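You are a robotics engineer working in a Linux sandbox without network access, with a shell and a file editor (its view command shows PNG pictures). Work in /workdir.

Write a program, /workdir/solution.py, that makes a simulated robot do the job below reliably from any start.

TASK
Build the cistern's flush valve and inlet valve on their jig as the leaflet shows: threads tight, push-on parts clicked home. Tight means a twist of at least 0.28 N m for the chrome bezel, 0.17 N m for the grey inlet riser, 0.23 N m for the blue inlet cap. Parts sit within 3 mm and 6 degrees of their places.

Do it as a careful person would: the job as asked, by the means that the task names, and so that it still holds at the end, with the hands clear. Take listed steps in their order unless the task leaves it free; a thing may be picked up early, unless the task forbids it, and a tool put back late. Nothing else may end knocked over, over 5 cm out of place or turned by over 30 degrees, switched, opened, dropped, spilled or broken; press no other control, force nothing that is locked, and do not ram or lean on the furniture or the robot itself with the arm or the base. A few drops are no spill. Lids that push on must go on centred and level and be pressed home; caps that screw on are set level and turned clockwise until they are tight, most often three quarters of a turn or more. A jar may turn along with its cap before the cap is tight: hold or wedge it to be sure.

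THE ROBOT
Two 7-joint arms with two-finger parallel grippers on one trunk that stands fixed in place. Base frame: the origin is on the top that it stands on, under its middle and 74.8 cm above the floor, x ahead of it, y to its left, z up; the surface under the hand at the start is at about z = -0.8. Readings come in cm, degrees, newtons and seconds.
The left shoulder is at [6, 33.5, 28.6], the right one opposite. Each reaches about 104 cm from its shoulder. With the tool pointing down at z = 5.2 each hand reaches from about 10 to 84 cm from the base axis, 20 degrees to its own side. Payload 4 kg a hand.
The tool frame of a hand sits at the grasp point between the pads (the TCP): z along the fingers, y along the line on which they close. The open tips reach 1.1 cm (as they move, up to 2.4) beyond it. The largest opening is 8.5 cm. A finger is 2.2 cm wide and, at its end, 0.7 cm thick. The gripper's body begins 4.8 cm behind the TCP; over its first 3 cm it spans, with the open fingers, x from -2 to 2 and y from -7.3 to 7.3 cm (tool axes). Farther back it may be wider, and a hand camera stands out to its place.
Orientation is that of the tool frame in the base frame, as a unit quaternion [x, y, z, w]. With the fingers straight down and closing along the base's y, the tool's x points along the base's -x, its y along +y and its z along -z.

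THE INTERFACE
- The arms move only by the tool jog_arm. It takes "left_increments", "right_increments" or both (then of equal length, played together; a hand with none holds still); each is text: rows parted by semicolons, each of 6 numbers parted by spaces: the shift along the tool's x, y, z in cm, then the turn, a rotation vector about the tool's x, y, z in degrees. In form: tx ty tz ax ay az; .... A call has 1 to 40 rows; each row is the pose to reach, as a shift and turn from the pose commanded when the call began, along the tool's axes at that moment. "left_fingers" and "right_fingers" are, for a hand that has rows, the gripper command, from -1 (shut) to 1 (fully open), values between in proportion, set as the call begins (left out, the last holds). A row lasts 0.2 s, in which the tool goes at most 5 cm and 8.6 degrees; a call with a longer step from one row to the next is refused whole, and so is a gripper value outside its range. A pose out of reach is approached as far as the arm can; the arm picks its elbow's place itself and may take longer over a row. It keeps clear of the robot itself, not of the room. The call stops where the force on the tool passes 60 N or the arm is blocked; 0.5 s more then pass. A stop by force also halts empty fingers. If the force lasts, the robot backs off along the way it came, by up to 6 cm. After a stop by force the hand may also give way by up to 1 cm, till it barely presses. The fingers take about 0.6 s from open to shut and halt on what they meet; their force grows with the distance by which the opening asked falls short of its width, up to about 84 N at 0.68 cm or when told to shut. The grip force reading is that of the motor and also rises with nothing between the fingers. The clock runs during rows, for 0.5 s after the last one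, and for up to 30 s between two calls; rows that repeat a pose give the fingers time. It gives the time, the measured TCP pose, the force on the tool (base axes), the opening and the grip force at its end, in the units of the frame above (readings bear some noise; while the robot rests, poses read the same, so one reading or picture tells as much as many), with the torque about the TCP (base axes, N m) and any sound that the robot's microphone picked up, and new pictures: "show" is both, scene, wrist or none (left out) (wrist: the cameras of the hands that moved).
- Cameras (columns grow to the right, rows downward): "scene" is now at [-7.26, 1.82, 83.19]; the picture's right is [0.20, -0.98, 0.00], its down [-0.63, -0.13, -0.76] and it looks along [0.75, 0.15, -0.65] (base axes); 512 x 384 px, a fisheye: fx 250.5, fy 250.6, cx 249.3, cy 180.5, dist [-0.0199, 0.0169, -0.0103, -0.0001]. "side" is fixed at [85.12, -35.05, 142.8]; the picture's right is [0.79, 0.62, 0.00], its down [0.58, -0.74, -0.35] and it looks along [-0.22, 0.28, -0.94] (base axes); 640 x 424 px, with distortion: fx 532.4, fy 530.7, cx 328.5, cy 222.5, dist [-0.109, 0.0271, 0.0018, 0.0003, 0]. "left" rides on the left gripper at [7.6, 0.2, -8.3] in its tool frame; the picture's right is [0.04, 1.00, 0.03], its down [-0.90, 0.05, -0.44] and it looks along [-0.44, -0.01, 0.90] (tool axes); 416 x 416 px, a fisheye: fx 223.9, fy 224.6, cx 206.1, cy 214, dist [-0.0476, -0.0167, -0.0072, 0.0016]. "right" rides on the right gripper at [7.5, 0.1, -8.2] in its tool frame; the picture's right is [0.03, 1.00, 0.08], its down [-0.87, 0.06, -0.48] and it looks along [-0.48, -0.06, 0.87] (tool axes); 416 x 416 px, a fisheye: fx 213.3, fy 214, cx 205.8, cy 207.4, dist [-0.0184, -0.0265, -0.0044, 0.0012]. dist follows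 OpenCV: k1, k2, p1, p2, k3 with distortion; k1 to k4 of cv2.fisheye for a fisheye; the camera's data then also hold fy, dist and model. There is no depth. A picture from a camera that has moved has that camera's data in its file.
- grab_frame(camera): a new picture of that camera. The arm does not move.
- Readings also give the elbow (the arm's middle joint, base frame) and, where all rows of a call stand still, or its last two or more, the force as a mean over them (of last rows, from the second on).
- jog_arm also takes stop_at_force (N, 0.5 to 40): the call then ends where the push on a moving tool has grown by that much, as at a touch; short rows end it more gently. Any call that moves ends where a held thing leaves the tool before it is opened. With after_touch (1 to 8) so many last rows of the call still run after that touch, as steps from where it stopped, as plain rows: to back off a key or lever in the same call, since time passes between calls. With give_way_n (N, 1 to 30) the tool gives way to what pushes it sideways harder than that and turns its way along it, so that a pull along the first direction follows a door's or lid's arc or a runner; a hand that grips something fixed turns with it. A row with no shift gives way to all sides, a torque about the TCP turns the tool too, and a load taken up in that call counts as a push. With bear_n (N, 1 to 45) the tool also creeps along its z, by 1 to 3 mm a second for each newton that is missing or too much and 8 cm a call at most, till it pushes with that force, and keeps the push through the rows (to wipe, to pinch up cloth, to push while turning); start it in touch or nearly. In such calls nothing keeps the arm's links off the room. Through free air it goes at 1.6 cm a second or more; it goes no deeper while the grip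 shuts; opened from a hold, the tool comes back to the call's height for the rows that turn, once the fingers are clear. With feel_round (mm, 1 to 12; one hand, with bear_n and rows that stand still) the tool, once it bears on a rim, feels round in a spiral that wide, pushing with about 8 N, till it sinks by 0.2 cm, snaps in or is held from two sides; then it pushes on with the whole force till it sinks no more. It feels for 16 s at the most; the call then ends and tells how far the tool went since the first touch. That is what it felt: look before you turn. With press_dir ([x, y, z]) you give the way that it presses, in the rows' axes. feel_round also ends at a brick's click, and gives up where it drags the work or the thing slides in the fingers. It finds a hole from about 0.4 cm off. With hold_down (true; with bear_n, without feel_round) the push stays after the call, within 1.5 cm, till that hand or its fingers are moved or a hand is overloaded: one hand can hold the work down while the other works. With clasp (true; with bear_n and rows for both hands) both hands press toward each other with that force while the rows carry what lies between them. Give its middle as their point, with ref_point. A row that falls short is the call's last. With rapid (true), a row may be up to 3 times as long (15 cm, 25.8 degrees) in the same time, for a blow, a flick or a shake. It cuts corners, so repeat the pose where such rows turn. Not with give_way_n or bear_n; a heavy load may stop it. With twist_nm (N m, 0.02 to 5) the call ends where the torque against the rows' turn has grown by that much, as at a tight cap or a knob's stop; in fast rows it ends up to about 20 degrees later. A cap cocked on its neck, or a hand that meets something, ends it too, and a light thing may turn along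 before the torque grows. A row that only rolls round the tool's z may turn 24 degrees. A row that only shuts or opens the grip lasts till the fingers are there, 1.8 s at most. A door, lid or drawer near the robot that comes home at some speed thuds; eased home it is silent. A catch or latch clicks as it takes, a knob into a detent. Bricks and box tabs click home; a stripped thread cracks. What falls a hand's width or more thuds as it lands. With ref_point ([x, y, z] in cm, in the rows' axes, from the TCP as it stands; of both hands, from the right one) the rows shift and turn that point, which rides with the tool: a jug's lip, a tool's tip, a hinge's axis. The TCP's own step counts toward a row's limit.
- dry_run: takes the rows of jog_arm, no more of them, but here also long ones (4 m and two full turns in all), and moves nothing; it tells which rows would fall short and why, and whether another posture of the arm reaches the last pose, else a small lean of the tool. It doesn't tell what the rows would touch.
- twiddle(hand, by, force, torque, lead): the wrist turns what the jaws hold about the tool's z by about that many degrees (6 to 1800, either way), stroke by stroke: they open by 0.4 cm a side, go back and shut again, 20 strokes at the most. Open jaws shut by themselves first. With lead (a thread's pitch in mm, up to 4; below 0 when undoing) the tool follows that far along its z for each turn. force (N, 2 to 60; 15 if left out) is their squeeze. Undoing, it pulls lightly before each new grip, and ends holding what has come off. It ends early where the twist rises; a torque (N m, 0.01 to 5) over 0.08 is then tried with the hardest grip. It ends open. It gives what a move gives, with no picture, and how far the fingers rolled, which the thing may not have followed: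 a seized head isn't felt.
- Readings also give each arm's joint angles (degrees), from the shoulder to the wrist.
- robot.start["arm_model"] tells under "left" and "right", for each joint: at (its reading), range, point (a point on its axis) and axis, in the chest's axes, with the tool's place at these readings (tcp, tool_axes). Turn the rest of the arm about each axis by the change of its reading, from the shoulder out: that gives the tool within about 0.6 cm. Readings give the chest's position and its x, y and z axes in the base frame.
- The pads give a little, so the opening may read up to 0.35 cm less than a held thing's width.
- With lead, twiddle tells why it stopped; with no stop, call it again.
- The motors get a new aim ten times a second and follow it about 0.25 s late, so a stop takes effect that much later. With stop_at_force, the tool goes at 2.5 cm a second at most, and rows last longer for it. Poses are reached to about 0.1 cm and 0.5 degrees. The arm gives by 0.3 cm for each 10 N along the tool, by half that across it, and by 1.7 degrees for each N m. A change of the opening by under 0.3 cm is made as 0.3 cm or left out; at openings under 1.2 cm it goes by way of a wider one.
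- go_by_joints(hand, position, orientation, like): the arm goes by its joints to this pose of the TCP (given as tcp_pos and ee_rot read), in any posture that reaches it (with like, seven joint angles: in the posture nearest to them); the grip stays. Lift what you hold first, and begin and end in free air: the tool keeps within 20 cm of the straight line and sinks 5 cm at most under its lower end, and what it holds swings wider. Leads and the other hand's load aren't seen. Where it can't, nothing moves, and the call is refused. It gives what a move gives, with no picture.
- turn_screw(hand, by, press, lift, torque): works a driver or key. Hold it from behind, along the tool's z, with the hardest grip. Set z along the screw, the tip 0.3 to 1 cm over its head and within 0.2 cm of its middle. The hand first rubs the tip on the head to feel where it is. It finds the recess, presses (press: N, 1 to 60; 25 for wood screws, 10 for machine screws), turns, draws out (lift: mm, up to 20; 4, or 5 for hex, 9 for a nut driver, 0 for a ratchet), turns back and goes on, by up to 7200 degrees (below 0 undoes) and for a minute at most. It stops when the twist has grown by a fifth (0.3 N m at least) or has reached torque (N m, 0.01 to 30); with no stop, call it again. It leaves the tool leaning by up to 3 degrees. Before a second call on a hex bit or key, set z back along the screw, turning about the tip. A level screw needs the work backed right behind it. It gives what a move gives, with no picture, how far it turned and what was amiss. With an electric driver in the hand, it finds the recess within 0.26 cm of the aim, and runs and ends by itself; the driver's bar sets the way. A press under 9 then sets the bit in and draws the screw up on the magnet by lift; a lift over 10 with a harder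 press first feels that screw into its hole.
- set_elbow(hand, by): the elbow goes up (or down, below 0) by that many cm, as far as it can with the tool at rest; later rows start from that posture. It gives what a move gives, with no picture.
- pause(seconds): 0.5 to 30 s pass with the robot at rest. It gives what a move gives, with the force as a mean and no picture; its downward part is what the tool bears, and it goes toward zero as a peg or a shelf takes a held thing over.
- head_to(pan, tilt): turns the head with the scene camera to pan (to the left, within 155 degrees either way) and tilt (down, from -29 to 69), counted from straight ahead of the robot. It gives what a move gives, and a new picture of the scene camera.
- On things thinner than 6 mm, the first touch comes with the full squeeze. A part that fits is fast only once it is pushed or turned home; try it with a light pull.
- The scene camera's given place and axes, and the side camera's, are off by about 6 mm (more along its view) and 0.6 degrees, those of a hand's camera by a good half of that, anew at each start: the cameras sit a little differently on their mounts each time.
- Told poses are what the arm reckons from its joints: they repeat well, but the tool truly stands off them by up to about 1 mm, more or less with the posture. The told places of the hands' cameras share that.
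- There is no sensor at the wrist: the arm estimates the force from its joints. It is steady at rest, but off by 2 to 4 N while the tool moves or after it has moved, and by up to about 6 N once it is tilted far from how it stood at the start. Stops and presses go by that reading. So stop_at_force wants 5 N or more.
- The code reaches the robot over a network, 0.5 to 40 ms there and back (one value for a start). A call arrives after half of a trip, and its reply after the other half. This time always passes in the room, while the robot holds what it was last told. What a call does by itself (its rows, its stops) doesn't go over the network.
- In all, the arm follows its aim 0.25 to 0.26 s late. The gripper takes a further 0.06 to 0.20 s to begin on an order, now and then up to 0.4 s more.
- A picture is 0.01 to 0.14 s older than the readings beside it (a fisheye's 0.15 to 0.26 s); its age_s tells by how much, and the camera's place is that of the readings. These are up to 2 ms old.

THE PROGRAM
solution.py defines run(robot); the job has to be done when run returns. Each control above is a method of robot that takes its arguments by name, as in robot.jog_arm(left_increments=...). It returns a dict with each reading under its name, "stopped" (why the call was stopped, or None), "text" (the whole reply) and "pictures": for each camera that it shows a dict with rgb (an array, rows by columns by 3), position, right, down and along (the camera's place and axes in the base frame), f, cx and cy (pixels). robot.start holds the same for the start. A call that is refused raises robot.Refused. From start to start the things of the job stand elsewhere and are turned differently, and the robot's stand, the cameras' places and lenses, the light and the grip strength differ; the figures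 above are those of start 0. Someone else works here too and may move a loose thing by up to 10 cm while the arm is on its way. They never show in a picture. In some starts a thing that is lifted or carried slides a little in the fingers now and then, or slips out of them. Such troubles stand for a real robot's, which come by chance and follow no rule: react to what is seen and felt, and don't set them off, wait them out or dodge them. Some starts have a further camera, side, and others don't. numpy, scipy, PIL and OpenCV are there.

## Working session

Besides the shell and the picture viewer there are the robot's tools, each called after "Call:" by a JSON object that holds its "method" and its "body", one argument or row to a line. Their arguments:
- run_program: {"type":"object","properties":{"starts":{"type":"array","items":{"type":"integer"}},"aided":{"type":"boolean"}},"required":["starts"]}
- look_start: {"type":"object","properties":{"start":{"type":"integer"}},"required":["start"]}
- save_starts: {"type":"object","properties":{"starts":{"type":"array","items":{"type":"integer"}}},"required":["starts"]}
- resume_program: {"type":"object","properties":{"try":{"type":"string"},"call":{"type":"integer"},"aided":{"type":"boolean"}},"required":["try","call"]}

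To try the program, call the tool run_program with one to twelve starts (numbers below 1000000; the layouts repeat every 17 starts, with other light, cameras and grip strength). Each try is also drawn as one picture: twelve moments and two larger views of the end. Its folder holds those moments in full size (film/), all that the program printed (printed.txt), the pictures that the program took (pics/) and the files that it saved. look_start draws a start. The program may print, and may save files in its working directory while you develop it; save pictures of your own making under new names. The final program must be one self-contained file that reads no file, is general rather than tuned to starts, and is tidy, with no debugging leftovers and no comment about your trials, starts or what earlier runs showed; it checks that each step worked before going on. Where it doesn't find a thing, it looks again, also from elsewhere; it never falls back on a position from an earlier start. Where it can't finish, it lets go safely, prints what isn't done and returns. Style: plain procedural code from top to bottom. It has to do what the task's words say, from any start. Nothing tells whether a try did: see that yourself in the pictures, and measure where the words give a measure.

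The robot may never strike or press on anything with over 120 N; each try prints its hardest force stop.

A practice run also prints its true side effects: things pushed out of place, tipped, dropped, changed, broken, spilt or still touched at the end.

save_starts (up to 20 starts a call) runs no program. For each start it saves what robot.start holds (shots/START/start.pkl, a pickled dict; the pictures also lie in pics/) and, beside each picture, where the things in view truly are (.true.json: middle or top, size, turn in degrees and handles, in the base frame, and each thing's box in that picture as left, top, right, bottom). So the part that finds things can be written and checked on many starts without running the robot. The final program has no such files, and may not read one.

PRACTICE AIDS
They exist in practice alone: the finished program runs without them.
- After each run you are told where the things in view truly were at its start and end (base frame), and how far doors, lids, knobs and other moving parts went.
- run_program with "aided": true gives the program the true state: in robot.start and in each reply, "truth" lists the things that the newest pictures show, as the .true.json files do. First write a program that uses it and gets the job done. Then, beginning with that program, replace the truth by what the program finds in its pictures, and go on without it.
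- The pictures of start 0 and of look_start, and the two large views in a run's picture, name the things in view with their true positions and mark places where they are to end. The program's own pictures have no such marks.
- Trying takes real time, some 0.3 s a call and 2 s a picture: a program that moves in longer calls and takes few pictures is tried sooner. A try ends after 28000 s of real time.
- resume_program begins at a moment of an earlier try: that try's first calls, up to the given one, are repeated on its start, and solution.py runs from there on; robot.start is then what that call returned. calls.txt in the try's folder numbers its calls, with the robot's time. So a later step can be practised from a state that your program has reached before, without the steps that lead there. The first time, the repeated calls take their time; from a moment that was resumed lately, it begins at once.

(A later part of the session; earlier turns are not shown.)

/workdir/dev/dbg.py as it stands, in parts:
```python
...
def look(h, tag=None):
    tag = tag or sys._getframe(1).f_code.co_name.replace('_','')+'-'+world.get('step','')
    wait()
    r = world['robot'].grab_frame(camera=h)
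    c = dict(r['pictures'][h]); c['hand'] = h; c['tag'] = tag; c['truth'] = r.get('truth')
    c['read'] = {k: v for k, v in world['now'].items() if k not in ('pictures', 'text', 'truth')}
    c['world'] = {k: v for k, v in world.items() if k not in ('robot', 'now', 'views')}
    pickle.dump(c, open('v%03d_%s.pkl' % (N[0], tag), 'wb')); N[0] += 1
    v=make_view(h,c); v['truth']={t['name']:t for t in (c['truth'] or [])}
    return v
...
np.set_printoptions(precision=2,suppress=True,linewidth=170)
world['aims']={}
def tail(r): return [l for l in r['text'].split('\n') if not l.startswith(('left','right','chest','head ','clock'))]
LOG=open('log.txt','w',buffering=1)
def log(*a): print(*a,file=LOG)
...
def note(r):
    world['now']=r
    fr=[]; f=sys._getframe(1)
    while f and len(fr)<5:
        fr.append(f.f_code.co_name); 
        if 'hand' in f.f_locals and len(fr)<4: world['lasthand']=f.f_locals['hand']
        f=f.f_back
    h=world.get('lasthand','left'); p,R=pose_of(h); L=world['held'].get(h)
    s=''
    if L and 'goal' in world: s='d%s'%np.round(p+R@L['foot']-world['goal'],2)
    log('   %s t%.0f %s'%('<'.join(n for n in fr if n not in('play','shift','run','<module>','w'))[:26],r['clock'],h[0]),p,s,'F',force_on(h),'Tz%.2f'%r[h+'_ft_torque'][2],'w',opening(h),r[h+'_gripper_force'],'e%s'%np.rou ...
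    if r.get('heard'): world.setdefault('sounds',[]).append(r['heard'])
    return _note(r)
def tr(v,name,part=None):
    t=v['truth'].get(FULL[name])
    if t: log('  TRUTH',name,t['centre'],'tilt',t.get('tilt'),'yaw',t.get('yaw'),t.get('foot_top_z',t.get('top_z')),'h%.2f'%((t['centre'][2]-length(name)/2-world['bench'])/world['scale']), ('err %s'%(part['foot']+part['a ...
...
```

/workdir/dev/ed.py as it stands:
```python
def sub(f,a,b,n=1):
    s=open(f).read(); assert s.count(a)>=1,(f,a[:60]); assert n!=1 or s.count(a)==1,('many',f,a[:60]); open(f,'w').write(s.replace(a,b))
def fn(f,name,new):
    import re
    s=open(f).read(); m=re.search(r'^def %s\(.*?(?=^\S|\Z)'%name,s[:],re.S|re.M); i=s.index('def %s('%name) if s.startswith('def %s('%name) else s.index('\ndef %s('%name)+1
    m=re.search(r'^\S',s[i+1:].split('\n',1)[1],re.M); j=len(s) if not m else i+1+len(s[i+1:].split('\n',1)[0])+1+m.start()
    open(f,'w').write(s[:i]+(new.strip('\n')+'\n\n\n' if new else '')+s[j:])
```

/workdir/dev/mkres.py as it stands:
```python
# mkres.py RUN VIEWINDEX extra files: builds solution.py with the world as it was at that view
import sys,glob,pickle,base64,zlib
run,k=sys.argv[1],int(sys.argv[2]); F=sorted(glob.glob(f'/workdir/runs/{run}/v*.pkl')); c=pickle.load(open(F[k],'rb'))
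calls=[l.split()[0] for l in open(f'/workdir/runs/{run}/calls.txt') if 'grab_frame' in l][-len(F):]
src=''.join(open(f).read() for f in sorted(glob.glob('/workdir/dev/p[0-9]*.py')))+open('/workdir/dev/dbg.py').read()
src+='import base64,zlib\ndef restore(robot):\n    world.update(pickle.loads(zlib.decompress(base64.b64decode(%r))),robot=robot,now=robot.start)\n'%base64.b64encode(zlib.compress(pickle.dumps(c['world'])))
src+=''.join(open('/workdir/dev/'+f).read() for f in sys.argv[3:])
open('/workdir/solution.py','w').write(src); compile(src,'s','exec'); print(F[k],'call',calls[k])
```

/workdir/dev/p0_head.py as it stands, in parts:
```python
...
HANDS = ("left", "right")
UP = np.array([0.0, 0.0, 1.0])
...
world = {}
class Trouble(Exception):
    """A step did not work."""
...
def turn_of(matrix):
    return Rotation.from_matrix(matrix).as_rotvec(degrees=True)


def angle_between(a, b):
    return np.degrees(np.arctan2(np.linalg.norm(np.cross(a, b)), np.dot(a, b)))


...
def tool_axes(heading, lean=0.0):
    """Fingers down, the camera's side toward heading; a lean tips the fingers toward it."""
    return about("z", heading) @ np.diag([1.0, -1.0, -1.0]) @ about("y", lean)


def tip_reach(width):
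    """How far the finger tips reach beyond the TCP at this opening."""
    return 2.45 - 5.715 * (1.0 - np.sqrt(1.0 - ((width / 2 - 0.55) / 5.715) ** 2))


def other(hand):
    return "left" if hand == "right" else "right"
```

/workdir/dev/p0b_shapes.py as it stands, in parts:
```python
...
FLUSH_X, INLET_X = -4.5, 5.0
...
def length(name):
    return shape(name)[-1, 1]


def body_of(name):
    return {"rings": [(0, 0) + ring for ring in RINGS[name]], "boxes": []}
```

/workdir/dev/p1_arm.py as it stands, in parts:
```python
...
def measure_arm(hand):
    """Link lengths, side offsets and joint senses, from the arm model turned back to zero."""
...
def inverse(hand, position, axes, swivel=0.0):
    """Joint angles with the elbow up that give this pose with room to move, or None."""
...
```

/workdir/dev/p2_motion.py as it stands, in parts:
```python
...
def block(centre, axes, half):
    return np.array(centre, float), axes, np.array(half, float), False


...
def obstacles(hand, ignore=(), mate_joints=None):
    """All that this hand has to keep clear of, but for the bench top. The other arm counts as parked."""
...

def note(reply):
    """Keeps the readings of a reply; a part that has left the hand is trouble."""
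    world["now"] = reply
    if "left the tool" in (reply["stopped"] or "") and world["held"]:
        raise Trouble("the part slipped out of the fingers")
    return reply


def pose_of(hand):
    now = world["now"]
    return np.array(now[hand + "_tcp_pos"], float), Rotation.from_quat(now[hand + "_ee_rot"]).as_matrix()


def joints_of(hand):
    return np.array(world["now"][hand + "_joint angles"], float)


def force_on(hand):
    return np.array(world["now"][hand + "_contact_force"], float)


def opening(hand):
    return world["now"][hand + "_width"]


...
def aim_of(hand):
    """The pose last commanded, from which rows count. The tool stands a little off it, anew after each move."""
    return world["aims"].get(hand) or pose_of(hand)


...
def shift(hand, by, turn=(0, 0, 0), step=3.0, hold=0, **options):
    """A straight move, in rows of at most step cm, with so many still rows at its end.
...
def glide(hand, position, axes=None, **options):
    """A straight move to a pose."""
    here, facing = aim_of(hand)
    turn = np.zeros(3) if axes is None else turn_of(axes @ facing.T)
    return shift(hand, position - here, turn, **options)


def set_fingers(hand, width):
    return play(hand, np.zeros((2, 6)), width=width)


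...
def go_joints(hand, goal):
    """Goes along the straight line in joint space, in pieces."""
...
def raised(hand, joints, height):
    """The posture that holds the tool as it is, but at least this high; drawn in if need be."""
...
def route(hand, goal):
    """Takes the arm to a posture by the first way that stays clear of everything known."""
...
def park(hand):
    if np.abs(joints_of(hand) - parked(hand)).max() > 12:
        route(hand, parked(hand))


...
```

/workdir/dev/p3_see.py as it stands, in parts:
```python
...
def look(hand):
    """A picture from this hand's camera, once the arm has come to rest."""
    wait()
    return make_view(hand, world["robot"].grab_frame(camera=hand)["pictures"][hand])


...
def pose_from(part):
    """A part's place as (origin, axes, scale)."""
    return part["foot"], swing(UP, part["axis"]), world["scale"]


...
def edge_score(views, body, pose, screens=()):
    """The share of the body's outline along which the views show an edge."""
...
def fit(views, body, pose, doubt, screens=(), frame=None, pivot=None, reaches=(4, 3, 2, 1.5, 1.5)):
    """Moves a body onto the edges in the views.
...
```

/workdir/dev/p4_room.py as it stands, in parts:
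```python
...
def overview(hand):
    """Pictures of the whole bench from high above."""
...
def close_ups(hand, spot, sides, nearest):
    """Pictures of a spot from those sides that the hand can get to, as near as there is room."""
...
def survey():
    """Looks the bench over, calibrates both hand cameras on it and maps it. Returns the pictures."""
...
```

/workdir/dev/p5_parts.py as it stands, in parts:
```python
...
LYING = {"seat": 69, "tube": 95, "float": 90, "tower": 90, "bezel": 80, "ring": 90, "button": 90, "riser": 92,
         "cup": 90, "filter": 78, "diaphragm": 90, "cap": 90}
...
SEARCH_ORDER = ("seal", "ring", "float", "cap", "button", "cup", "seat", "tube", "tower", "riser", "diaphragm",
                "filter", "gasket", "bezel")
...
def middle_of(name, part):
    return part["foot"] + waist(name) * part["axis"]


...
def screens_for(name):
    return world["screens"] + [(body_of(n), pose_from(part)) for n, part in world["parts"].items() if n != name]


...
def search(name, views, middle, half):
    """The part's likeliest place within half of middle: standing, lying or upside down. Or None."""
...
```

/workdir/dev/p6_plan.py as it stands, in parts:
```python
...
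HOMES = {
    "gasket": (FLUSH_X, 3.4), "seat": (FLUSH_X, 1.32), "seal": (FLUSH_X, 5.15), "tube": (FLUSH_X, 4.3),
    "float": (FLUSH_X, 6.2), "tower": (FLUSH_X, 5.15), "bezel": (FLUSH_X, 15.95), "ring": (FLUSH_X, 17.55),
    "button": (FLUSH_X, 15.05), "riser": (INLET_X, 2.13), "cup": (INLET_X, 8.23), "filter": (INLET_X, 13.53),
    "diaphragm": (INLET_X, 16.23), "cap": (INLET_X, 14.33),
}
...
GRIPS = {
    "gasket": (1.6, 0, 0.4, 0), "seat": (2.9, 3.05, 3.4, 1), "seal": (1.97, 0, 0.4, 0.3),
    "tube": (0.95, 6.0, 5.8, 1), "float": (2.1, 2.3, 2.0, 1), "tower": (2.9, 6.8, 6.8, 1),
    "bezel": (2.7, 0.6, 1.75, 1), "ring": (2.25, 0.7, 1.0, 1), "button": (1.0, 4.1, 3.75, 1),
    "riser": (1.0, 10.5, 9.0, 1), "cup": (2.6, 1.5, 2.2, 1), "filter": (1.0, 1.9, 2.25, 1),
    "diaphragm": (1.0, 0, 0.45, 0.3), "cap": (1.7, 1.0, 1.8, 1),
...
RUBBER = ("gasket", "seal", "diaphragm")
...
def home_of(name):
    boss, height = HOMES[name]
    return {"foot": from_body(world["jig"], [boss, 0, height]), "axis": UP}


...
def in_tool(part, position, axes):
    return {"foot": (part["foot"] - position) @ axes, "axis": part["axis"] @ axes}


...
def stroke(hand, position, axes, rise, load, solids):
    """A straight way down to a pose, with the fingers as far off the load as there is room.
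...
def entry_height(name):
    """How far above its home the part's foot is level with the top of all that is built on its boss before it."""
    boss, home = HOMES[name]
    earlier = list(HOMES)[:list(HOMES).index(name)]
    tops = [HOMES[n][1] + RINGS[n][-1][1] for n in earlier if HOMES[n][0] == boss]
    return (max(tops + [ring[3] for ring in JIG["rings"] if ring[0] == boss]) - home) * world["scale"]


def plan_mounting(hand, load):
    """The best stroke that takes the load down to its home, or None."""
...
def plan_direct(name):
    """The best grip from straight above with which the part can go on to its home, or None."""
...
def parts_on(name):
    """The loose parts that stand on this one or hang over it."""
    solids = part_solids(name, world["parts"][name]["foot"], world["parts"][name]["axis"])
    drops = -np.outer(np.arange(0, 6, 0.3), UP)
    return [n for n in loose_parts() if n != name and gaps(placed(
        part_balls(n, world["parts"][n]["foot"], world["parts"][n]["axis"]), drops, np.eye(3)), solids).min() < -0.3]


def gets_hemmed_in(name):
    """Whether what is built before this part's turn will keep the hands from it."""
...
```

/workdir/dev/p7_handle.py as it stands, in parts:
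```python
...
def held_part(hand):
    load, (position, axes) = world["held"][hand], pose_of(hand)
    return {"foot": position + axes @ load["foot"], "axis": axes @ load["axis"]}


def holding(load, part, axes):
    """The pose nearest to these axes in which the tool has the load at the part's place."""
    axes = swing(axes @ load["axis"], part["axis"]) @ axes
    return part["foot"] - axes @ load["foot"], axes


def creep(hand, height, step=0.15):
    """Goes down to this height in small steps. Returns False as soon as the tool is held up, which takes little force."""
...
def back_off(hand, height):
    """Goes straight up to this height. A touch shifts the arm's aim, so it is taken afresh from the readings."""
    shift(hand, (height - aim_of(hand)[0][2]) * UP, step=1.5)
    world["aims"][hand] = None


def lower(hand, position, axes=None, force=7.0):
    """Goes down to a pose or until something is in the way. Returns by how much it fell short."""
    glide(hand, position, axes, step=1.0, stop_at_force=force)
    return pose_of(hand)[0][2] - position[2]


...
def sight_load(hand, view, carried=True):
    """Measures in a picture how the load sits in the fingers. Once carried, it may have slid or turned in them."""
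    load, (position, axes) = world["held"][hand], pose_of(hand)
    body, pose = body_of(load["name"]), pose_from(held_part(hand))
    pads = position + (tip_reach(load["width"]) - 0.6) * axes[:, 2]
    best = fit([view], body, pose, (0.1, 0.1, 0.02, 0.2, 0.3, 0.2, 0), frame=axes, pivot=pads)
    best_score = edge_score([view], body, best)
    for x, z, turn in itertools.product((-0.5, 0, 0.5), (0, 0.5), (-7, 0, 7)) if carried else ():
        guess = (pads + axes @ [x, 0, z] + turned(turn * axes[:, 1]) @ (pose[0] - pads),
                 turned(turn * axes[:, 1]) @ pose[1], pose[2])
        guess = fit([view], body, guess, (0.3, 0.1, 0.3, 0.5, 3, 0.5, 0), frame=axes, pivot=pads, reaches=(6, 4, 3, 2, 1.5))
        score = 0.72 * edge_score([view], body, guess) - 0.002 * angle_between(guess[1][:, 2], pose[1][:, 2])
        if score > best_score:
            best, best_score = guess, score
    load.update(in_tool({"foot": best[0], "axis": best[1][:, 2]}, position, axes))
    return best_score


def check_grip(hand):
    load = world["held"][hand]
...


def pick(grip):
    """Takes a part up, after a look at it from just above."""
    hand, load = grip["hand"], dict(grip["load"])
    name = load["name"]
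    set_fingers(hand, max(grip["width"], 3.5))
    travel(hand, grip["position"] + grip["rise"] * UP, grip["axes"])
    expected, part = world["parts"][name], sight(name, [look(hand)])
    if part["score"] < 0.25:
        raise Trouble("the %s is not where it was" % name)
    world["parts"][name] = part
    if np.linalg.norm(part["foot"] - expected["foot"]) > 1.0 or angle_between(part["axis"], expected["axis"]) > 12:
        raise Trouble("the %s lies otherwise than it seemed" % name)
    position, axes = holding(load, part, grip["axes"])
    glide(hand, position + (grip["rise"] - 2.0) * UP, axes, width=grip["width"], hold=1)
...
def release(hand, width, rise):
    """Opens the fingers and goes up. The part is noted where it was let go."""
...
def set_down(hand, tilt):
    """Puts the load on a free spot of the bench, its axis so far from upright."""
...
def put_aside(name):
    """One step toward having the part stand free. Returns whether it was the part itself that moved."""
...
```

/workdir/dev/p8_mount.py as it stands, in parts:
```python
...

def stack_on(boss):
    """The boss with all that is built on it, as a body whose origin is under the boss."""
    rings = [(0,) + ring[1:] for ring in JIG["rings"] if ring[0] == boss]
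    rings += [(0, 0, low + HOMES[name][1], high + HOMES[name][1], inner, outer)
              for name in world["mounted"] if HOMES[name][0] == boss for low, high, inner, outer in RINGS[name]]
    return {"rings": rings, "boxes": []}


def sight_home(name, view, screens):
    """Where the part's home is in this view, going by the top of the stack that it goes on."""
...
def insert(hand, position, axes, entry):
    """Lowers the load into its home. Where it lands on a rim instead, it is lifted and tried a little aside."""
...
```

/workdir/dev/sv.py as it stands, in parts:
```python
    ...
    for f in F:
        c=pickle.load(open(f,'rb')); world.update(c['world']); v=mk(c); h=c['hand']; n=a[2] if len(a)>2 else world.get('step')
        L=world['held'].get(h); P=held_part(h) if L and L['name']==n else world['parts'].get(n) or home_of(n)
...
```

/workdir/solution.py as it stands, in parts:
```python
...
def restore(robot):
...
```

```bash
cd /workdir/dev; cat > /tmp/edit1.py <<'EOF'
exec(open('/workdir/dev/ed.py').read())
fn('p2_motion.py','note','''
def note(reply):
    """Keeps the readings of a reply and counts the catches heard; a part that has left the hand is trouble."""
    world["now"], heard = reply, str(reply.get("heard"))
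    world["open catches"] = max(0, world["open catches"] + heard.count("pop") - heard.count("snap"))
    if "left the tool" in (reply["stopped"] or "") and world["held"]:
        raise Trouble("the part slipped out of the fingers")
    return reply
''')
fn('p2_motion.py','travel','''
def travel(hand, position, axes):
    """Takes the hand to a pose in free air, which is kept as the one to draw back to."""
    goal = inverse(hand, position, axes)
    if goal is None:
        raise Trouble("the %s hand does not reach %s" % (hand, np.round(position, 1)))
    world["retreat"] = None
    park(other(hand))
    route(hand, goal)
    world["retreat"] = (hand, position[2])
''')
sub('p2_motion.py','''def opening(hand):''','''def twist_on(hand):
    return world["now"][hand + "_ft_torque"][2]


def opening(hand):''')
EOF
python3 /tmp/edit1.py
cat >> p8_mount.py <<'EOF'
def at_home(name, views):
    """The part's place if the views show it in its home, or None."""
    screens, home = screens_for(name), home_of(name)
    pose = fit(views, body_of(name), pose_from(home), (0.15, 0.15, 0.15, 1.5, 1.5, 0, 0), screens)
    part = {"foot": pose[0], "axis": pose[1][:, 2], "score": edge_score(views, body_of(name), pose, screens)}
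    return part if part["score"] > 0.25 and angle_between(part["axis"], UP) < 6 else None


def put_in(hand):
    """Takes the load to its home and lets it go there."""
    load = world["held"][hand]
    name, down = load["name"], plan_mounting(hand, load)
    if down is None:
        raise Trouble("the hand cannot take it to the jig as it holds it")
    travel(hand, down["position"] + down["rise"] * UP, down["axes"])
    view = look(hand)
    sight_load(hand, view)
    check_grip(hand)
    home = sight_home(name, view, [(body_of(name), pose_from(held_part(hand)))])
    position, axes = holding(load, home, down["axes"])
    proud = THREADS[name][0] if name in THREADS else 0.0
    world["open catches"] += name in CLICKING
    if name == "bezel":
        # Held firmly as its thread takes, the bezel would lever the tower off its catch.
        glide(hand, position + (proud + 1.1) * UP, axes, step=1.5)
        creep(hand, position[2] + proud + 0.3)
    else:
        insert(hand, position + proud * UP, axes, entry_height(name) - proud)
        back_off(hand, pose_of(hand)[0][2] + 0.15 * (name == "gasket"))
    release(hand, down["width"], 4.5)
    set_fingers(hand, 8.5)
    if not at_home(name, [look(hand)]):
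        raise Trouble("it does not sit as it should")
    world["parts"][name] = home_of(name)
    world["mounted"].append(name)
    draw_back()


def go_over(name, width, tips, sweep=0):
    """Takes a hand over a mounted part. Returns it and its pose with the finger tips so far over the part's foot.

    From there the wrist has room to turn clockwise by the sweep.
    """
    foot, rise = home_of(name)["foot"], length(name) - tips + 3.5
    load, plans = {"name": name, "width": width}, []
    for hand in HANDS:
        solids = [solid for solid in obstacles(hand) if np.linalg.norm((solid[0] - foot)[:2]) > 1]
        strokes = [stroke(hand, foot + (tips + tip_reach(width)) * UP, tool_axes(heading), rise, load, solids)
                   for heading in range(0, 360, 15)]
        for i in range(24):
            passed = [strokes[i - k] for k in range(sweep // 15 + 1)]
            if all(passed) and inverse(hand, passed[0]["position"], passed[0]["axes"])[6] > sweep - 160:
                effort = np.abs(inverse(hand, passed[0]["position"], passed[0]["axes"]) - joints_of(hand))
                plans.append(dict(passed[0], score=min(map(score_of, passed)) - effort[:6].max() / 100 - effort[6] / 900))
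    if not plans:
        raise Trouble("no hand gets over it")
    hand, position, axes = (max(plans, key=score_of)[key] for key in ("hand", "position", "axes"))
    set_fingers(hand, 8.5)
    travel(hand, position + rise * UP, axes)
    return hand, position + sight_home(name, look(hand), ())["foot"] - foot, axes


def press(name):
    """Presses on the part's rim with the finger tips, harder and harder, until all catches have clicked."""
    width = PRESS_AT[name] * world["scale"]
    hand, position, axes = go_over(name, width, length(name))
    glide(hand, position + 2.0 * UP, axes, width=width, hold=2)
    glide(hand, position + 0.6 * UP, axes)
    free = force_on(hand)
    if creep(hand, position[2] - 0.8):
        raise Trouble("the fingers do not meet it")
    while world["open catches"] and (force_on(hand) - free)[2] < 54 and aim_of(hand)[0][2] > position[2] - 4.5:
        here, facing = pose_of(hand)
        aside = (0.7 * (position - here) + 0.02 * (force_on(hand) - free)) * [1, 1, 0]
        if shift(hand, aside - 0.22 * UP, 0.7 * turn_of(axes @ facing.T))["stopped"]:
            break
    glide(hand, position + 0.8 * UP, axes, step=0.5)
    draw_back()


def screw(name):
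    """Turns the part clockwise, stroke by stroke, until it bears well over the twist that it needs."""
    radius, tips = np.array(GRIPS[name][:2]) * world["scale"]
    proud, needed = THREADS[name]
    hand, position, axes = go_over(name, 2 * radius, tips + proud / 2, SWEEP)
    glide(hand, position, axes, width=2 * radius + 1.0, step=1.5)
    for _ in range(14):
        go_joints(hand, inverse(hand, position, axes))
        free = force_on(hand)
        set_fingers(hand, 2 * radius - 1.0)
        position += 0.02 * (force_on(hand) - free) * [1, 1, 0]
        if abs(opening(hand) - 2 * radius + 0.1) > 0.4:
            raise Trouble("the fingers do not hold it")
        # Pushing down keeps the tower on its catch.
        shift(hand, -1.1 * UP)
        joints = inverse(hand, *aim_of(hand))
        for angle in range(TURN_STEP, SWEEP + 1, TURN_STEP):
            go_joints(hand, joints - angle * np.eye(7)[6])
            if turn_of(pose_of(hand)[1] @ aim_of(hand)[1].T)[2] > 1.2:
                break
        shift(hand, 1.1 * UP)
        twist = twist_on(hand)
        set_fingers(hand, 2 * radius + 1.0)
        twist -= twist_on(hand)
        if twist > 1.4 * needed or world["open catches"]:
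            break
    draw_back()
    return twist > 1.4 * needed


EOF
python3 - <<'EOF'
exec(open('/workdir/dev/ed.py').read())
sub('/workdir/dev/p8_mount.py','''def stack_on(boss):''','''# The parts that click home, and the openings at which the finger tips can press on parts' top rims.
CLICKING = ("seat", "tower")
PRESS_AT = {"seat": 3.8, "tower": 2.1, "bezel": 4.6, "ring": 2.8}

# The parts that screw on: how far over its home each one's thread takes, and the twist (N m) that it needs.
THREADS = {"bezel": (0.55, 0.28), "riser": (0.55, 0.17), "cap": (0.6, 0.23)}
SWEEP, TURN_STEP = 150, 10


def stack_on(boss):''')
sub('/workdir/dev/p7_handle.py','''def lower(hand''','''def draw_back():
    """Takes the hand straight up to where it came down from."""
    if world["retreat"]:
        hand, height = world["retreat"]
        back_off(hand, max(height, pose_of(hand)[0][2]))


def lower(hand''')
sub('/workdir/dev/p6_plan.py','''"bezel": (FLUSH_X, 15.95), "ring": (FLUSH_X, 17.55),
    "button": (FLUSH_X, 15.05), "riser": (INLET_X, 2.13), "cup": (INLET_X, 8.23), "filter": (INLET_X, 13.53),
    "diaphragm": (INLET_X, 16.23), "cap": (INLET_X, 14.33),''','''"bezel": (FLUSH_X, 15.55), "ring": (FLUSH_X, 17.15),
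    "button": (FLUSH_X, 14.65), "riser": (INLET_X, 2.0), "cup": (INLET_X, 8.1), "filter": (INLET_X, 13.4),
    "diaphragm": (INLET_X, 16.1), "cap": (INLET_X, 14.0),''')
EOF
grep -h "TRUTH" ../runs/024_start3/log.txt | cut -c1-150; grep -h "TRUTH tower\|TRUTH tube\|TRUTH float\|TRUTH seat" ../runs/019_start3/log.txt | cut -c1-120; grep SURVEY ../runs/019_start3/log.txt | cut -c100-180
```

```text
  TRUTH bezel [25.2, 4.9, 0.8] tilt 0 yaw -18.0 [-0.3, 1.9] h0.07 err [ 0.13  0.07 -0.06]
  TRUTH bezel [25.3, 4.9, 0.8] tilt 0 yaw -18.0 [-0.3, 1.9] h0.07 err [ 0.11  0.05 -0.06]
  TRUTH bezel [33.7, -2.8, 20.3] tilt 0 yaw 4.0 [19.2, 21.4] h19.78 err [ 0.11 -0.01 -0.01]
  TRUTH bezel [33.8, -2.8, 16.7] tilt 0 yaw 4.0 [15.6, 17.8] h16.14 
  TRUTH bezel [33.7, -2.7, 16.2] tilt 0 yaw -18.0 [15.1, 17.3] h15.64 
  TRUTH riser [44.3, -29.3, 8.2] tilt 0 yaw -90.0 [1.7, 14.7] h2.05 err [ 0.07 -0.04  0.04]
  TRUTH riser [44.3, -29.3, 8.2] tilt 1 yaw -90.0 [1.7, 14.8] h2.05 err [ 0.07 -0.1   0.04]
  TRUTH riser [33.7, -12.2, 12.4] tilt 0 yaw 12.0 [5.9, 19.0] h6.30 err [0.14 0.05 0.06]
  TRUTH riser [33.8, -12.2, 8.7] tilt 0 yaw 12.0 [2.2, 15.2] h2.55 
  TRUTH riser [33.8, -12.2, 8.2] tilt 0 yaw 141.0 [1.7, 14.7] h2.05 
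  TRUTH cap [47.1, -45.8, 1.3] tilt 0 yaw 73.0 [-0.3, 2.9] h0.02 err [-0.02 -0.09 -0.03]
  TRUTH cap [47.0, -45.9, 1.3] tilt 0 yaw 73.0 [-0.3, 3.0] h0.02 err [ 0.02 -0.01 -0.03]
  TRUTH cap [33.7, -12.1, 21.2] tilt 0 yaw -135.0 [19.6, 22.9] h20.14 err [ 0.13 -0.04 -0.02]
  TRUTH cap [33.8, -12.2, 15.8] tilt 0 yaw -135.0 [14.2, 17.5] h14.68 
  TRUTH cap [33.8, -12.2, 15.4] tilt 0 yaw -162.0 [13.7, 17.0] h14.28 
  TRUTH seat [20.0, -1.5, 1.9] tilt 0 yaw -162.0 [-0.3, 4.0] h0.08 err [-0.07  0.03 -0.06]
  TRUTH seat [20.0, -1.5, 1.9] tilt 0 yaw -162.0 [-0.3, 4.0] h0.08 err [ 0.01 -0.02 -0.07]
  TRUTH seat [33.8, -2.8, 8.8] tilt 0 yaw -126.0 [6.6, 11.0] h7.06 err [-0.06  0.05 -0.  ]
  TRUTH seat [33.8, -2.8, 6.2] tilt 0 yaw -127.0 [4.0, 8.4] h4.43 err [-0.07  0.07 -0.04]
  TRUTH seat [33.8, -2.8, 3.3] tilt 0 yaw -127.0 [1.1, 5.5] h1.50 
  TRUTH seat [33.7, -2.8, 3.2] tilt 0 yaw -127.0 [1.0, 5.3] h1.39 
  TRUTH tube [25.3, -14.4, 4.8] tilt 0 yaw -117.0 [-0.3, 10.0] h0.01 err [-0.02  0.1   0.02]
  TRUTH tube [25.3, -14.4, 4.8] tilt 0 yaw -117.0 [-0.3, 10.0] h0.01 err [-0.    0.15  0.02]
  TRUTH tube [33.9, -2.9, 13.6] tilt 0 yaw -42.0 [8.4, 18.7] h8.91 err [-0.07  0.08 -0.09]
  TRUTH tube [33.7, -2.8, 9.1] tilt 0 yaw -42.0 [4.0, 14.3] h4.36 err [-0.03  0.06 -0.01]
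  TRUTH tube [33.7, -2.8, 9.1] tilt 0 yaw -42.0 [4.0, 14.2] h4.36 
  TRUTH float [58.7, 18.3, 1.5] tilt 0 yaw 134.0 [-0.3, 3.2] h0.08 err [-0.08 -0.1  -0.08]
  TRUTH float [58.7, 18.3, 1.5] tilt 0 yaw 134.0 [-0.3, 3.2] h0.08 err [-0.23 -0.33 -0.55]
  TRUTH float [34.1, -3.0, 19.4] tilt 2 yaw 45.0 [17.5, 21.3] h18.17 err [-0.29  0.25 -0.54]
  TRUTH float [34.0, -3.0, 16.1] tilt 2 yaw 44.0 [14.2, 17.9] h14.84 err [-0.29  0.19 -0.57]
  TRUTH float [33.8, -2.8, 7.7] tilt 0 yaw 38.0 [5.9, 9.5] h6.34 
  TRUTH tower [43.0, 37.1, 2.6] tilt 90 yaw -46.0 [-0.3, 5.4] h-2.81 err [ 0.05 -0.04 -0.03]
  TRUTH tower [43.0, 37.1, 2.6] tilt 90 yaw -136.0 [-0.3, 5.4] h-2.81 err [ 0.08 -0.08  0.  ]
  TRUTH tower [16.0, -4.0, 7.6] tilt 0 yaw -30.0 [1.8, 13.3] h2.24 err [-0.04  0.02 -0.07]
  TRUTH tower [16.1, -4.1, 5.4] tilt 0 yaw -30.0 [-0.3, 11.2] h0.02 err [-0.01  0.04 -0.01]
  TRUTH tower [16.1, -4.1, 5.4] tilt 0 yaw -30.0 [-0.3, 11.2] h0.02 err [-0.05  0.07  0.  ]
  TRUTH tower [33.9, -2.8, 22.9] tilt 0 yaw -15.0 [17.1, 28.6] h17.71 err [-0.11  0.09 -0.05]
  TRUTH tower [33.8, -2.8, 10.6] tilt 0 yaw -15.0 [4.9, 16.4] h5.28 err [-0.08  0.02  0.03]
  TRUTH tower [33.7, -2.8, 10.5] tilt 0 yaw -15.0 [4.8, 16.2] h5.17 
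.34, -0.24,  0.13, -0.19])} -0.3548241117447744 0.989088575824874 {'seal': np.flo
```

```bash
cd /workdir/dev; python3 - <<'EOF'
exec(open('/workdir/dev/ed.py').read())
sub('p8_mount.py','        shift(hand, 1.1 * UP)\n','        shift(hand, 0.8 * UP)\n')
sub('p7_handle.py','''    name = load["name"]
    set_fingers(hand, max(grip["width"], 3.5))
''','''    name = world["handled"] = load["name"]
    set_fingers(hand, max(grip["width"], 3.5))
''')
EOF
cat >> p8_mount.py <<'EOF'
def fasten(name):
    """Clicks a mounted part home or screws it tight, as it needs. A catch that has sprung is pressed again."""
    if world["open catches"] and name in PRESS_AT:
        press(name)
    if name in THREADS and not screw(name):
        raise Trouble("it is not tight yet")
    if world["open catches"] and name in PRESS_AT:
        raise Trouble("it has not clicked home yet")


EOF
cat > p9_run.py <<'EOF'
# ---------------------------------------------------------------- the job

def look_around(spot=None):
    """Pictures of a spot from three sides, or of the whole bench, taken well above anything that may stand there."""
    fixtures = world["fixtures"]
    world["fixtures"] = fixtures + [block([45, 0, world["bench"]], np.eye(3), [60, 70, 12.5])]
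    try:
        for hand in HANDS:
            high = raised(hand, joints_of(hand), world["bench"] + 18.0)
            if high is not None and pose_of(hand)[0][2] < world["bench"] + 18.0:
                route(hand, high)
            set_fingers(hand, 8.5)
        if spot is None:
            return overview("left") + overview("right")
        hand = min(HANDS, key=lambda h: abs(np.linalg.norm((spot - world["arms"][h]["shoulder"])[:2]) - 48))
        return close_ups(hand, spot, ((-110, 20), (0, 20), (110, 20)), 16)
    finally:
        world["fixtures"] = fixtures


def find_again(name):
    """Seeks a part round the place where it was last, and then all over the bench."""
    last = world["parts"].get(name)
    spot = None if last is None else np.r_[middle_of(name, last)[:2], world["bench"]]
    best = {"score": 0.0}
    for half in (14, 4):
        if spot is not None:
            views = look_around(spot)
            seated = name == world["next"] and at_home(name, views)
            best = max(best, search(name, views, spot, half) or best, seated or best, key=score_of)
            if best is seated:
                world["parts"][name] = home_of(name)
                return world["mounted"].append(name)
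        if best["score"] > 0.5 or half == 4:
            break
        far = search(name, look_around(), world["jig"][0], 55)
        spot = far and middle_of(name, far)
    if best["score"] < 0.3:
        raise Trouble("the %s is not to be seen" % name)
    world["parts"][name] = best


def free_hand(hand):
    """Gets rid of the load: sets it down if it is still held, or notes that it is lost."""
    load = world["held"][hand]
    if grips_load(hand):
        world["parts"].pop(load["name"], None)
        draw_back()
        set_down(hand, 0 if abs(load["axis"][2]) > 0.25 else LYING[load["name"]])
    else:
        release(hand, load["width"] + (-1.7 if load["name"] == "gasket" else 0.8), 0.5)


def recover():
    """After trouble: empties the hands, draws them back and looks for the part that was being handled."""
    for hand in list(world["held"]):
        free_hand(hand)
    draw_back()
    if world["handled"] not in world["mounted"]:
        find_again(world["handled"])


def persist(step, name):
    """Repeats a step until it reports that it is done, and recovers from what goes wrong in it."""
    world["handled"], troubles, sound = name, 0, name in world["parts"]
    for _ in range(20):
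        try:
            if not sound:
                recover()
            sound = True
            if step(name):
                return
        except Trouble as trouble:
            print("At the %s: %s." % (name, trouble))
            troubles, sound = troubles + 1, False
            if troubles > 7:
                break
    raise Trouble("no way was found to deal with the %s" % name)


def clear_jig_of(name):
    """Moves a part away that lies so near the jig that the valves would later hem it in."""
    hemmed_in = gets_hemmed_in(name)
    if hemmed_in:
        put_aside(name)
    return not hemmed_in


def build_in(name):
    """Mounts and fastens a part, or first stands it where it can be taken from above."""
    if name not in world["mounted"]:
        grip = None if parts_on(name) else plan_direct(name)
        if grip is None:
            put_aside(name)
            return False
        pick(grip)
        put_in(grip["hand"])
    fasten(name)
    return True


def stand_clear():
    """Lets go of what is still held and takes both arms away from the work."""
    for hand in list(world["held"]):
        free_hand(hand)
    draw_back()
    for hand in HANDS:
        park(hand)


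def run(robot):
    world.clear()
    world.update({"robot": robot, "now": robot.start, "aims": {}, "held": {}, "parts": {}, "mounted": [],
                  "open catches": 0, "retreat": None, "next": None, "bench": -0.4, "scale": 0.97,
                  "mounts": {hand: np.zeros(6) for hand in HANDS}})
    world["arms"] = {hand: measure_arm(hand) for hand in HANDS}
    to_do = list(HOMES)
    try:
        views = survey()
        for name in SEARCH_ORDER:
            part = search(name, views, world["jig"][0], 55)
            if part:
                world["parts"][name] = part
        for name in HOMES:
            persist(clear_jig_of, name)
        while to_do:
            world["next"] = to_do[0]
            persist(build_in, to_do[0])
            print("The %s is in place." % to_do.pop(0))
    except Trouble as trouble:
        print("Stopped: %s. Not done: %s." % (trouble, ", ".join(to_do)))
    try:
        stand_clear()
    except Trouble as trouble:
        print("The arms are not parked: %s." % trouble)
EOF
python3 - <<'EOF'
exec(open('/workdir/dev/ed.py').read())
fn('p7_handle.py','check_grip','''
def grips_load(hand):
    load = world["held"][hand]
    firm = load["name"] in RUBBER or world["now"][hand + "_gripper_force"] > 5.0
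    return firm and abs(opening(hand) - load["width"] + 0.1) < 0.4 and not load.get("lost")


def check_grip(hand):
    if not grips_load(hand):
        raise Trouble("the fingers do not hold the %s" % world["held"][hand]["name"])
''')
sub('p7_handle.py','''    load.update(in_tool({"foot": best[0], "axis": best[1][:, 2]}, position, axes))
''','''    load.update(in_tool({"foot": best[0], "axis": best[1][:, 2]}, position, axes))
    load["lost"] = load["name"] in RUBBER and best_score < 0.22
''')
sub('p2_motion.py','''    if "left the tool" in (reply["stopped"] or "") and world["held"]:
        raise Trouble("the part slipped out of the fingers")
''','''    for load in world["held"].values():
        if "left the tool" in (reply["stopped"] or ""):
            load["lost"] = True
            raise Trouble("the %s slipped out of the fingers" % load["name"])
''')
sub('dbg.py',"world['aims']={}\n","")
sub('dbg.py',"world.get('step','')","str(world.get('handled',''))")
sub('sv.py',"world.get('step')","(world.get('handled') or world.get('step'))")
sub('dbg.py',"""    if L and 'goal' in world: s='d%s'%np.round(p+R@L['foot']-world['goal'],2)""","""    if L and 'put_in' in fr+[f.f_code.co_name if f else '']: s='d%s'%np.round(p+R@L['foot']-home_of(L['name'])['foot'],2)""")
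sub('mkres.py',"""src+='import base64,zlib\\ndef restore(robot):\\n    world.update(""","""src+='import base64,zlib\\ndef restore(robot):\\n    world.update({"aims":{},"open catches":0,"retreat":None,"next":None}); world.update(""")
EOF
cat >> dbg.py <<'EOF'
import builtins
def print(*a,**k):
    log('PRINT',*a)
    if 'is in place' not in str(a[0]): builtins.print(*a,**k)
_sight_home=sight_home
def sight_home(name,view,screens):
    h=_sight_home(name,view,screens); log(' home',name,h['foot']-home_of(name)['foot'],'score %.2f'%h['score']); return h
_at_home=at_home
def at_home(name,views):
    h=_at_home(name,views); log(' at_home',name,*([h['foot']-home_of(name)['foot'],h['axis']*57,'score %.2f'%h['score']] if h else ['NO'])); views and tr(views[0],name,h); return h
_fasten=fasten
def fasten(name):
    _fasten(name); h=world['lasthand']
    if name in THREADS or name in CLICKING: tr(look(h,'done-'+name),name)
    log('DONE',name,world.get('sounds'),'t%.0f'%world['now']['clock']); world['sounds']=[]
EOF
cat > e10.py <<'EOF'
PRESS_AT.update(button=0.6,cup=3.2,filter=0.75,diaphragm=0.9)
def run(robot):
    restore(robot); world['parts']['tower']=home_of('tower'); world['mounted'].append('tower'); world['aims']={}
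    for n in HOMES:
        if n in world['mounted']: continue
        world['next']=n; persist(build_in,n)
        if n in ('ring','button','cup','filter'):
            world['open catches']=1; press(n); print(n,'catch open' if world['open catches'] else 'CLICKED',world.get('sounds')); world['open catches']=0; set_fingers(world['lasthand'],8.5); tr(look(world['lasthand']),n)
    stand_clear()
EOF
python3 mkres.py 019_start3 53 e10.py
```

```text
/workdir/runs/019_start3/v053_H-tower.pkl call 334
```

Call:
{"method": "resume_program", "body": {
  "try": "019_start3",
  "call": 334,
  "aided": true
}}

```text
start 3: the program crashed; ended at 576 s after 1 calls; force stops 0; side effects: none; picture: runs/025_start3/film.png
truly, at the start (base frame, cm): black base gasket middle [17.8, -11.6, 0.1]; red flush seal middle [45.9, -4.0, 0.1]; white overflow tube middle [25.3, -14.4, 4.8], turned -117.0 degrees; blue float middle [58.7, 18.3, 1.5], turned 134.0 degrees; green centre button middle [30.0, -9.8, 2.9], turned 168.0 degrees; black float cup middle [23.6, 31.7, 1.7], turned -77.0 degrees; yellow inlet filter middle [53.5, -32.0, 1.3], turned -53.0 degrees; orange diaphragm middle [23.0, -16.4, 0.1], turned 75.0 degrees; grey valve seat middle [20.0, -1.5, 1.9], turned -162.0 degrees; white valve tower middle [43.0, 37.1, 2.6], turned -46.0 degrees; chrome bezel middle [25.2, 4.9, 0.8], turned -18.0 degrees; teal ring button middle [13.2, 8.8, 0.4], turned 30.0 degrees; grey inlet riser middle [44.3, -29.3, 8.2], turned -90.0 degrees; blue inlet cap middle [47.1, -45.8, 1.3], turned 73.0 degrees; leaflet middle [59.7, -7.6, 12.2], turned -95.0 degrees
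truly, at the end (base frame, cm): black base gasket middle [34.0, -2.8, 3.4]; white overflow tube middle [33.8, -2.8, 9.1], turned -40.0 degrees; green centre button middle [30.0, -9.8, 2.9], turned 168.0 degrees; black float cup middle [23.6, 31.7, 1.7], turned -77.0 degrees; yellow inlet filter middle [53.5, -32.0, 1.3], turned -53.0 degrees; orange diaphragm middle [23.0, -16.4, 0.1], turned 75.0 degrees; grey valve seat middle [33.7, -2.8, 3.2], turned -127.0 degrees; white valve tower middle [33.7, -2.8, 10.5], turned -15.0 degrees; chrome bezel middle [25.2, 4.9, 0.8], turned -18.0 degrees; teal ring button middle [13.2, 8.8, 0.4], turned 30.0 degrees; grey inlet riser middle [44.3, -29.3, 8.2], turned -90.0 degrees; blue inlet cap middle [47.1, -45.8, 1.3], turned 73.0 degrees; leaflet middle [59.7, -7.6, 12.2], turned -95.0 degrees
LOG)
                 ~~~~~^^^^^^^^^^^^^
  File "solution.py", line 1913, in print
    log('PRINT',*a)
    ~~~^^^^^^^^^^^^
  File "solution.py", line 1885, in log
    def log(*a): print(*a,file=LOG)
                 ~~~~~^^^^^^^^^^^^^
  File "solution.py", line 1913, in print
    log('PRINT',*a)
    ~~~^^^^^^^^^^^^
  File "solution.py", line 1885, in log
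    def log(*a): print(*a,file=LOG)
                 ~~~~~^^^^^^^^^^^^^
  File "solution.py", line 1913, in print
    log('PRINT',*a)
    ~~~^^^^^^^^^^^^
  File "solution.py", line 1885, in log
    def log(*a): print(*a,file=LOG)
                 ~~~~~^^^^^^^^^^^^^
  File "solution.py", line 1913, in print
    log('PRINT',*a)
    ~~~^^^^^^^^^^^^
  File "solution.py", line 1885, in log
    def log(*a): print(*a,file=LOG)
                 ~~~~~^^^^^^^^^^^^^
  File "solution.py", line 1913, in print
    log('PRINT',*a)
    ~~~^^^^^^^^^^^^
  File "solution.py", line 1885, in log
    def log(*a): print(*a,file=LOG)
                 ~~~~~^^^^^^^^^^^^^
  File "solution.py", line 1913, in print
    log('PRINT',*a)
    ~~~^^^^^^^^^^^^
  File "solution.py", line 1885, in log
    def log(*a): print(*a,file=LOG)
                 ~~~~~^^^^^^^^^^^^^
  File "solution.py", line 1913, in print
    log('PRINT',*a)
    ~~~^^^^^^^^^^^^
  File "solution.py", line 1885, in log
    def log(*a): print(*a,file=LOG)
                 ~~~~~^^^^^^^^^^^^^
  File "solution.py", line 1913, in print
    log('PRINT',*a)
    ~~~^^^^^^^^^^^^
  File "solution.py", line 1885, in log
    def log(*a): print(*a,file=LOG)
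                 ~~~~~^^^^^^^^^^^^^
  File "solution.py", line 1913, in print
    log('PRINT',*a)
    ~~~^^^^^^^^^^^^
  File "solution.py", line 1885, in log
    def log(*a): print(*a,file=LOG)
                 ~~~~~^^^^^^^^^^^^^
  File "solution.py", line 1913, in print
    log('PRINT',*a)
    ~~~^^^^^^^^^^^^
  File "solution.py", line 1885, in log
    def log(*a): print(*a,file=LOG)
                 ~~~~~^^^^^^^^^^^^^
  File "solution.py", line 1913, in print
    log('PRINT',*a)
    ~~~^^^^^^^^^^^^
  File "solution.py", line 1885, in log
    def log(*a): print(*a,file=LOG)
                 ~~~~~^^^^^^^^^^^^^
  File "solution.py", line 1913, in print
    log('PRINT',*a)
    ~~~^^^^^^^^^^^^
  File "solution.py", line 1885, in log
    def log(*a): print(*a,file=LOG)
                 ~~~~~^^^^^^^^^^^^^
  File "solution.py", line 1913, in print
    log('PRINT',*a)
    ~~~^^^^^^^^^^^^
RecursionError: maximum recursion depth exceeded
```

```bash
cd /workdir/dev; python3 - <<'EOF'
exec(open('/workdir/dev/ed.py').read())
sub('dbg.py',"def log(*a): print(*a,file=LOG)","def log(*a): builtins.print(*a,file=LOG)")
EOF
head -c 1500 ../runs/025_start3/printed.txt; cat ../runs/025_start3/log.txt
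```

```text
Traceback (most recent call last):
  File "solution.py", line 1934, in run
    world['next']=n; persist(build_in,n)
                     ~~~~~~~^^^^^^^^^^^^
  File "solution.py", line 1803, in persist
    if step(name):
       ~~~~^^^^^^
  File "solution.py", line 1828, in build_in
    pick(grip)
    ~~~~^^^^^^
  File "solution.py", line 1482, in pick
    set_fingers(hand, max(grip["width"], 3.5))
    ~~~~~~~~~~~^^^^^^^^^^^^^^^^^^^^^^^^^^^^^^^
  File "solution.py", line 373, in set_fingers
    return play(hand, np.zeros((2, 6)), width=width)
  File "solution.py", line 348, in play
    return note(reply)
  File "solution.py", line 1898, in note
    log('   %s t%.0f %s'%('<'.join(n for n in fr if n not in('play','shift','run','<module>','w'))[:26],r['clock'],h[0]),p,s,'F',force_on(h),'Tz%.2f'%r[h+'_ft_torque'][2],'w',opening(h),r[h+'_gripper_force'],'e%s'%np.round((p-aim_of(h)[0])*100).astype(int),'STOP' if 'as much as was asked' in (r['stopped'] or '') else (r['stopped'] or '').split('hand): ')[-1][:110],('HEARD '+str(r['heard'])) if r.get('heard') else '')
    ~~~^^^^^^^^^^^^^^^^^^^^^^^^^^^^^^^^^^^^^^^^^^^^^^^^^^^^^^^^^^^^^^^^^^^^^^^^^^^^^^^^^^^^^^^^^^^^^^^^^^^^^^^^^^^^^^^^^^^^^^^^^^^^^^^^^^^^^^^^^^^^^^^^^^^^^^^^^^^^^^^^^^^^^^^^^^^^^^^^^^^^^^^^^^^^^^^^^^^^^^^^^^^
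```

```bash
cd /workdir/dev; python3 mkres.py 019_start3 53 e10.py; python3 -m pyflakes ../solution.py 2>&1 | head
```

```text
/workdir/runs/019_start3/v053_H-tower.pkl call 334
python3.13: No module named pyflakes
```

Call:
{"method": "resume_program", "body": {
  "try": "019_start3",
  "call": 334,
  "aided": true
}}

```text
start 3: the program crashed; ended at 2017 s after 1020 calls; force stops 0; side effects: none; picture: runs/026_start3/film.png
truly, at the start (base frame, cm): black base gasket middle [17.8, -11.6, 0.1]; red flush seal middle [45.9, -4.0, 0.1]; white overflow tube middle [25.3, -14.4, 4.8], turned -117.0 degrees; blue float middle [58.7, 18.3, 1.5], turned 134.0 degrees; green centre button middle [30.0, -9.8, 2.9], turned 168.0 degrees; black float cup middle [23.6, 31.7, 1.7], turned -77.0 degrees; yellow inlet filter middle [53.5, -32.0, 1.3], turned -53.0 degrees; orange diaphragm middle [23.0, -16.4, 0.1], turned 75.0 degrees; grey valve seat middle [20.0, -1.5, 1.9], turned -162.0 degrees; white valve tower middle [43.0, 37.1, 2.6], turned -46.0 degrees; chrome bezel middle [25.2, 4.9, 0.8], turned -18.0 degrees; teal ring button middle [13.2, 8.8, 0.4], turned 30.0 degrees; grey inlet riser middle [44.3, -29.3, 8.2], turned -90.0 degrees; blue inlet cap middle [47.1, -45.8, 1.3], turned 73.0 degrees; leaflet middle [59.7, -7.6, 12.2], turned -95.0 degrees
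truly, at the end (base frame, cm): black base gasket middle [34.0, -2.8, 3.4]; white overflow tube middle [33.8, -2.8, 9.1], turned -40.0 degrees; blue float middle [33.8, -2.8, 7.7], turned 38.0 degrees; green centre button middle [33.7, -2.7, 16.6], turned 103.0 degrees; black float cup middle [33.7, -12.2, 10.0], turned -101.0 degrees; yellow inlet filter middle [33.7, -12.2, 14.6], turned -93.0 degrees; orange diaphragm middle [17.8, 0.4, 0.6], turned 165.0 degrees; grey valve seat middle [33.7, -2.8, 3.2], turned -127.0 degrees; white valve tower middle [33.7, -2.7, 10.5], turned -16.0 degrees; chrome bezel middle [33.7, -2.7, 16.1], turned -180.0 degrees; teal ring button middle [33.7, -2.7, 17.4], turned 40.0 degrees; grey inlet riser middle [33.8, -12.2, 8.2], turned 90.0 degrees; blue inlet cap middle [47.1, -45.8, 1.3], turned 73.0 degrees; leaflet middle [59.7, -7.6, 12.2], turned -95.0 degrees
At the ring: the fingers do not hold the ring.
ring CLICKED ['snap']
button catch open []
cup catch open []
filter catch open []
At the diaphragm: it does not sit as it should.
At the diaphragm: the diaphragm lies otherwise than it seemed.
At the diaphragm: the diaphragm is not where it was.
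At the diaphragm: the diaphragm lies otherwise than it seemed.
At the diaphragm: the diaphragm lies otherwise than it seemed.
At the diaphragm: the diaphragm lies otherwise than it seemed.
At the diaphragm: the diaphragm lies otherwise than it seemed.
At the diaphragm: the diaphragm lies otherwise than it seemed.
Traceback (most recent call last):
  File "solution.py", line 1934, in run
    world['next']=n; persist(build_in,n)
                     ~~~~~~~^^^^^^^^^^^^
  File "solution.py", line 1810, in persist
    raise Trouble("no way was found to deal with the %s" % name)
<run_path>.Trouble: no way was found to deal with the diaphragm
```

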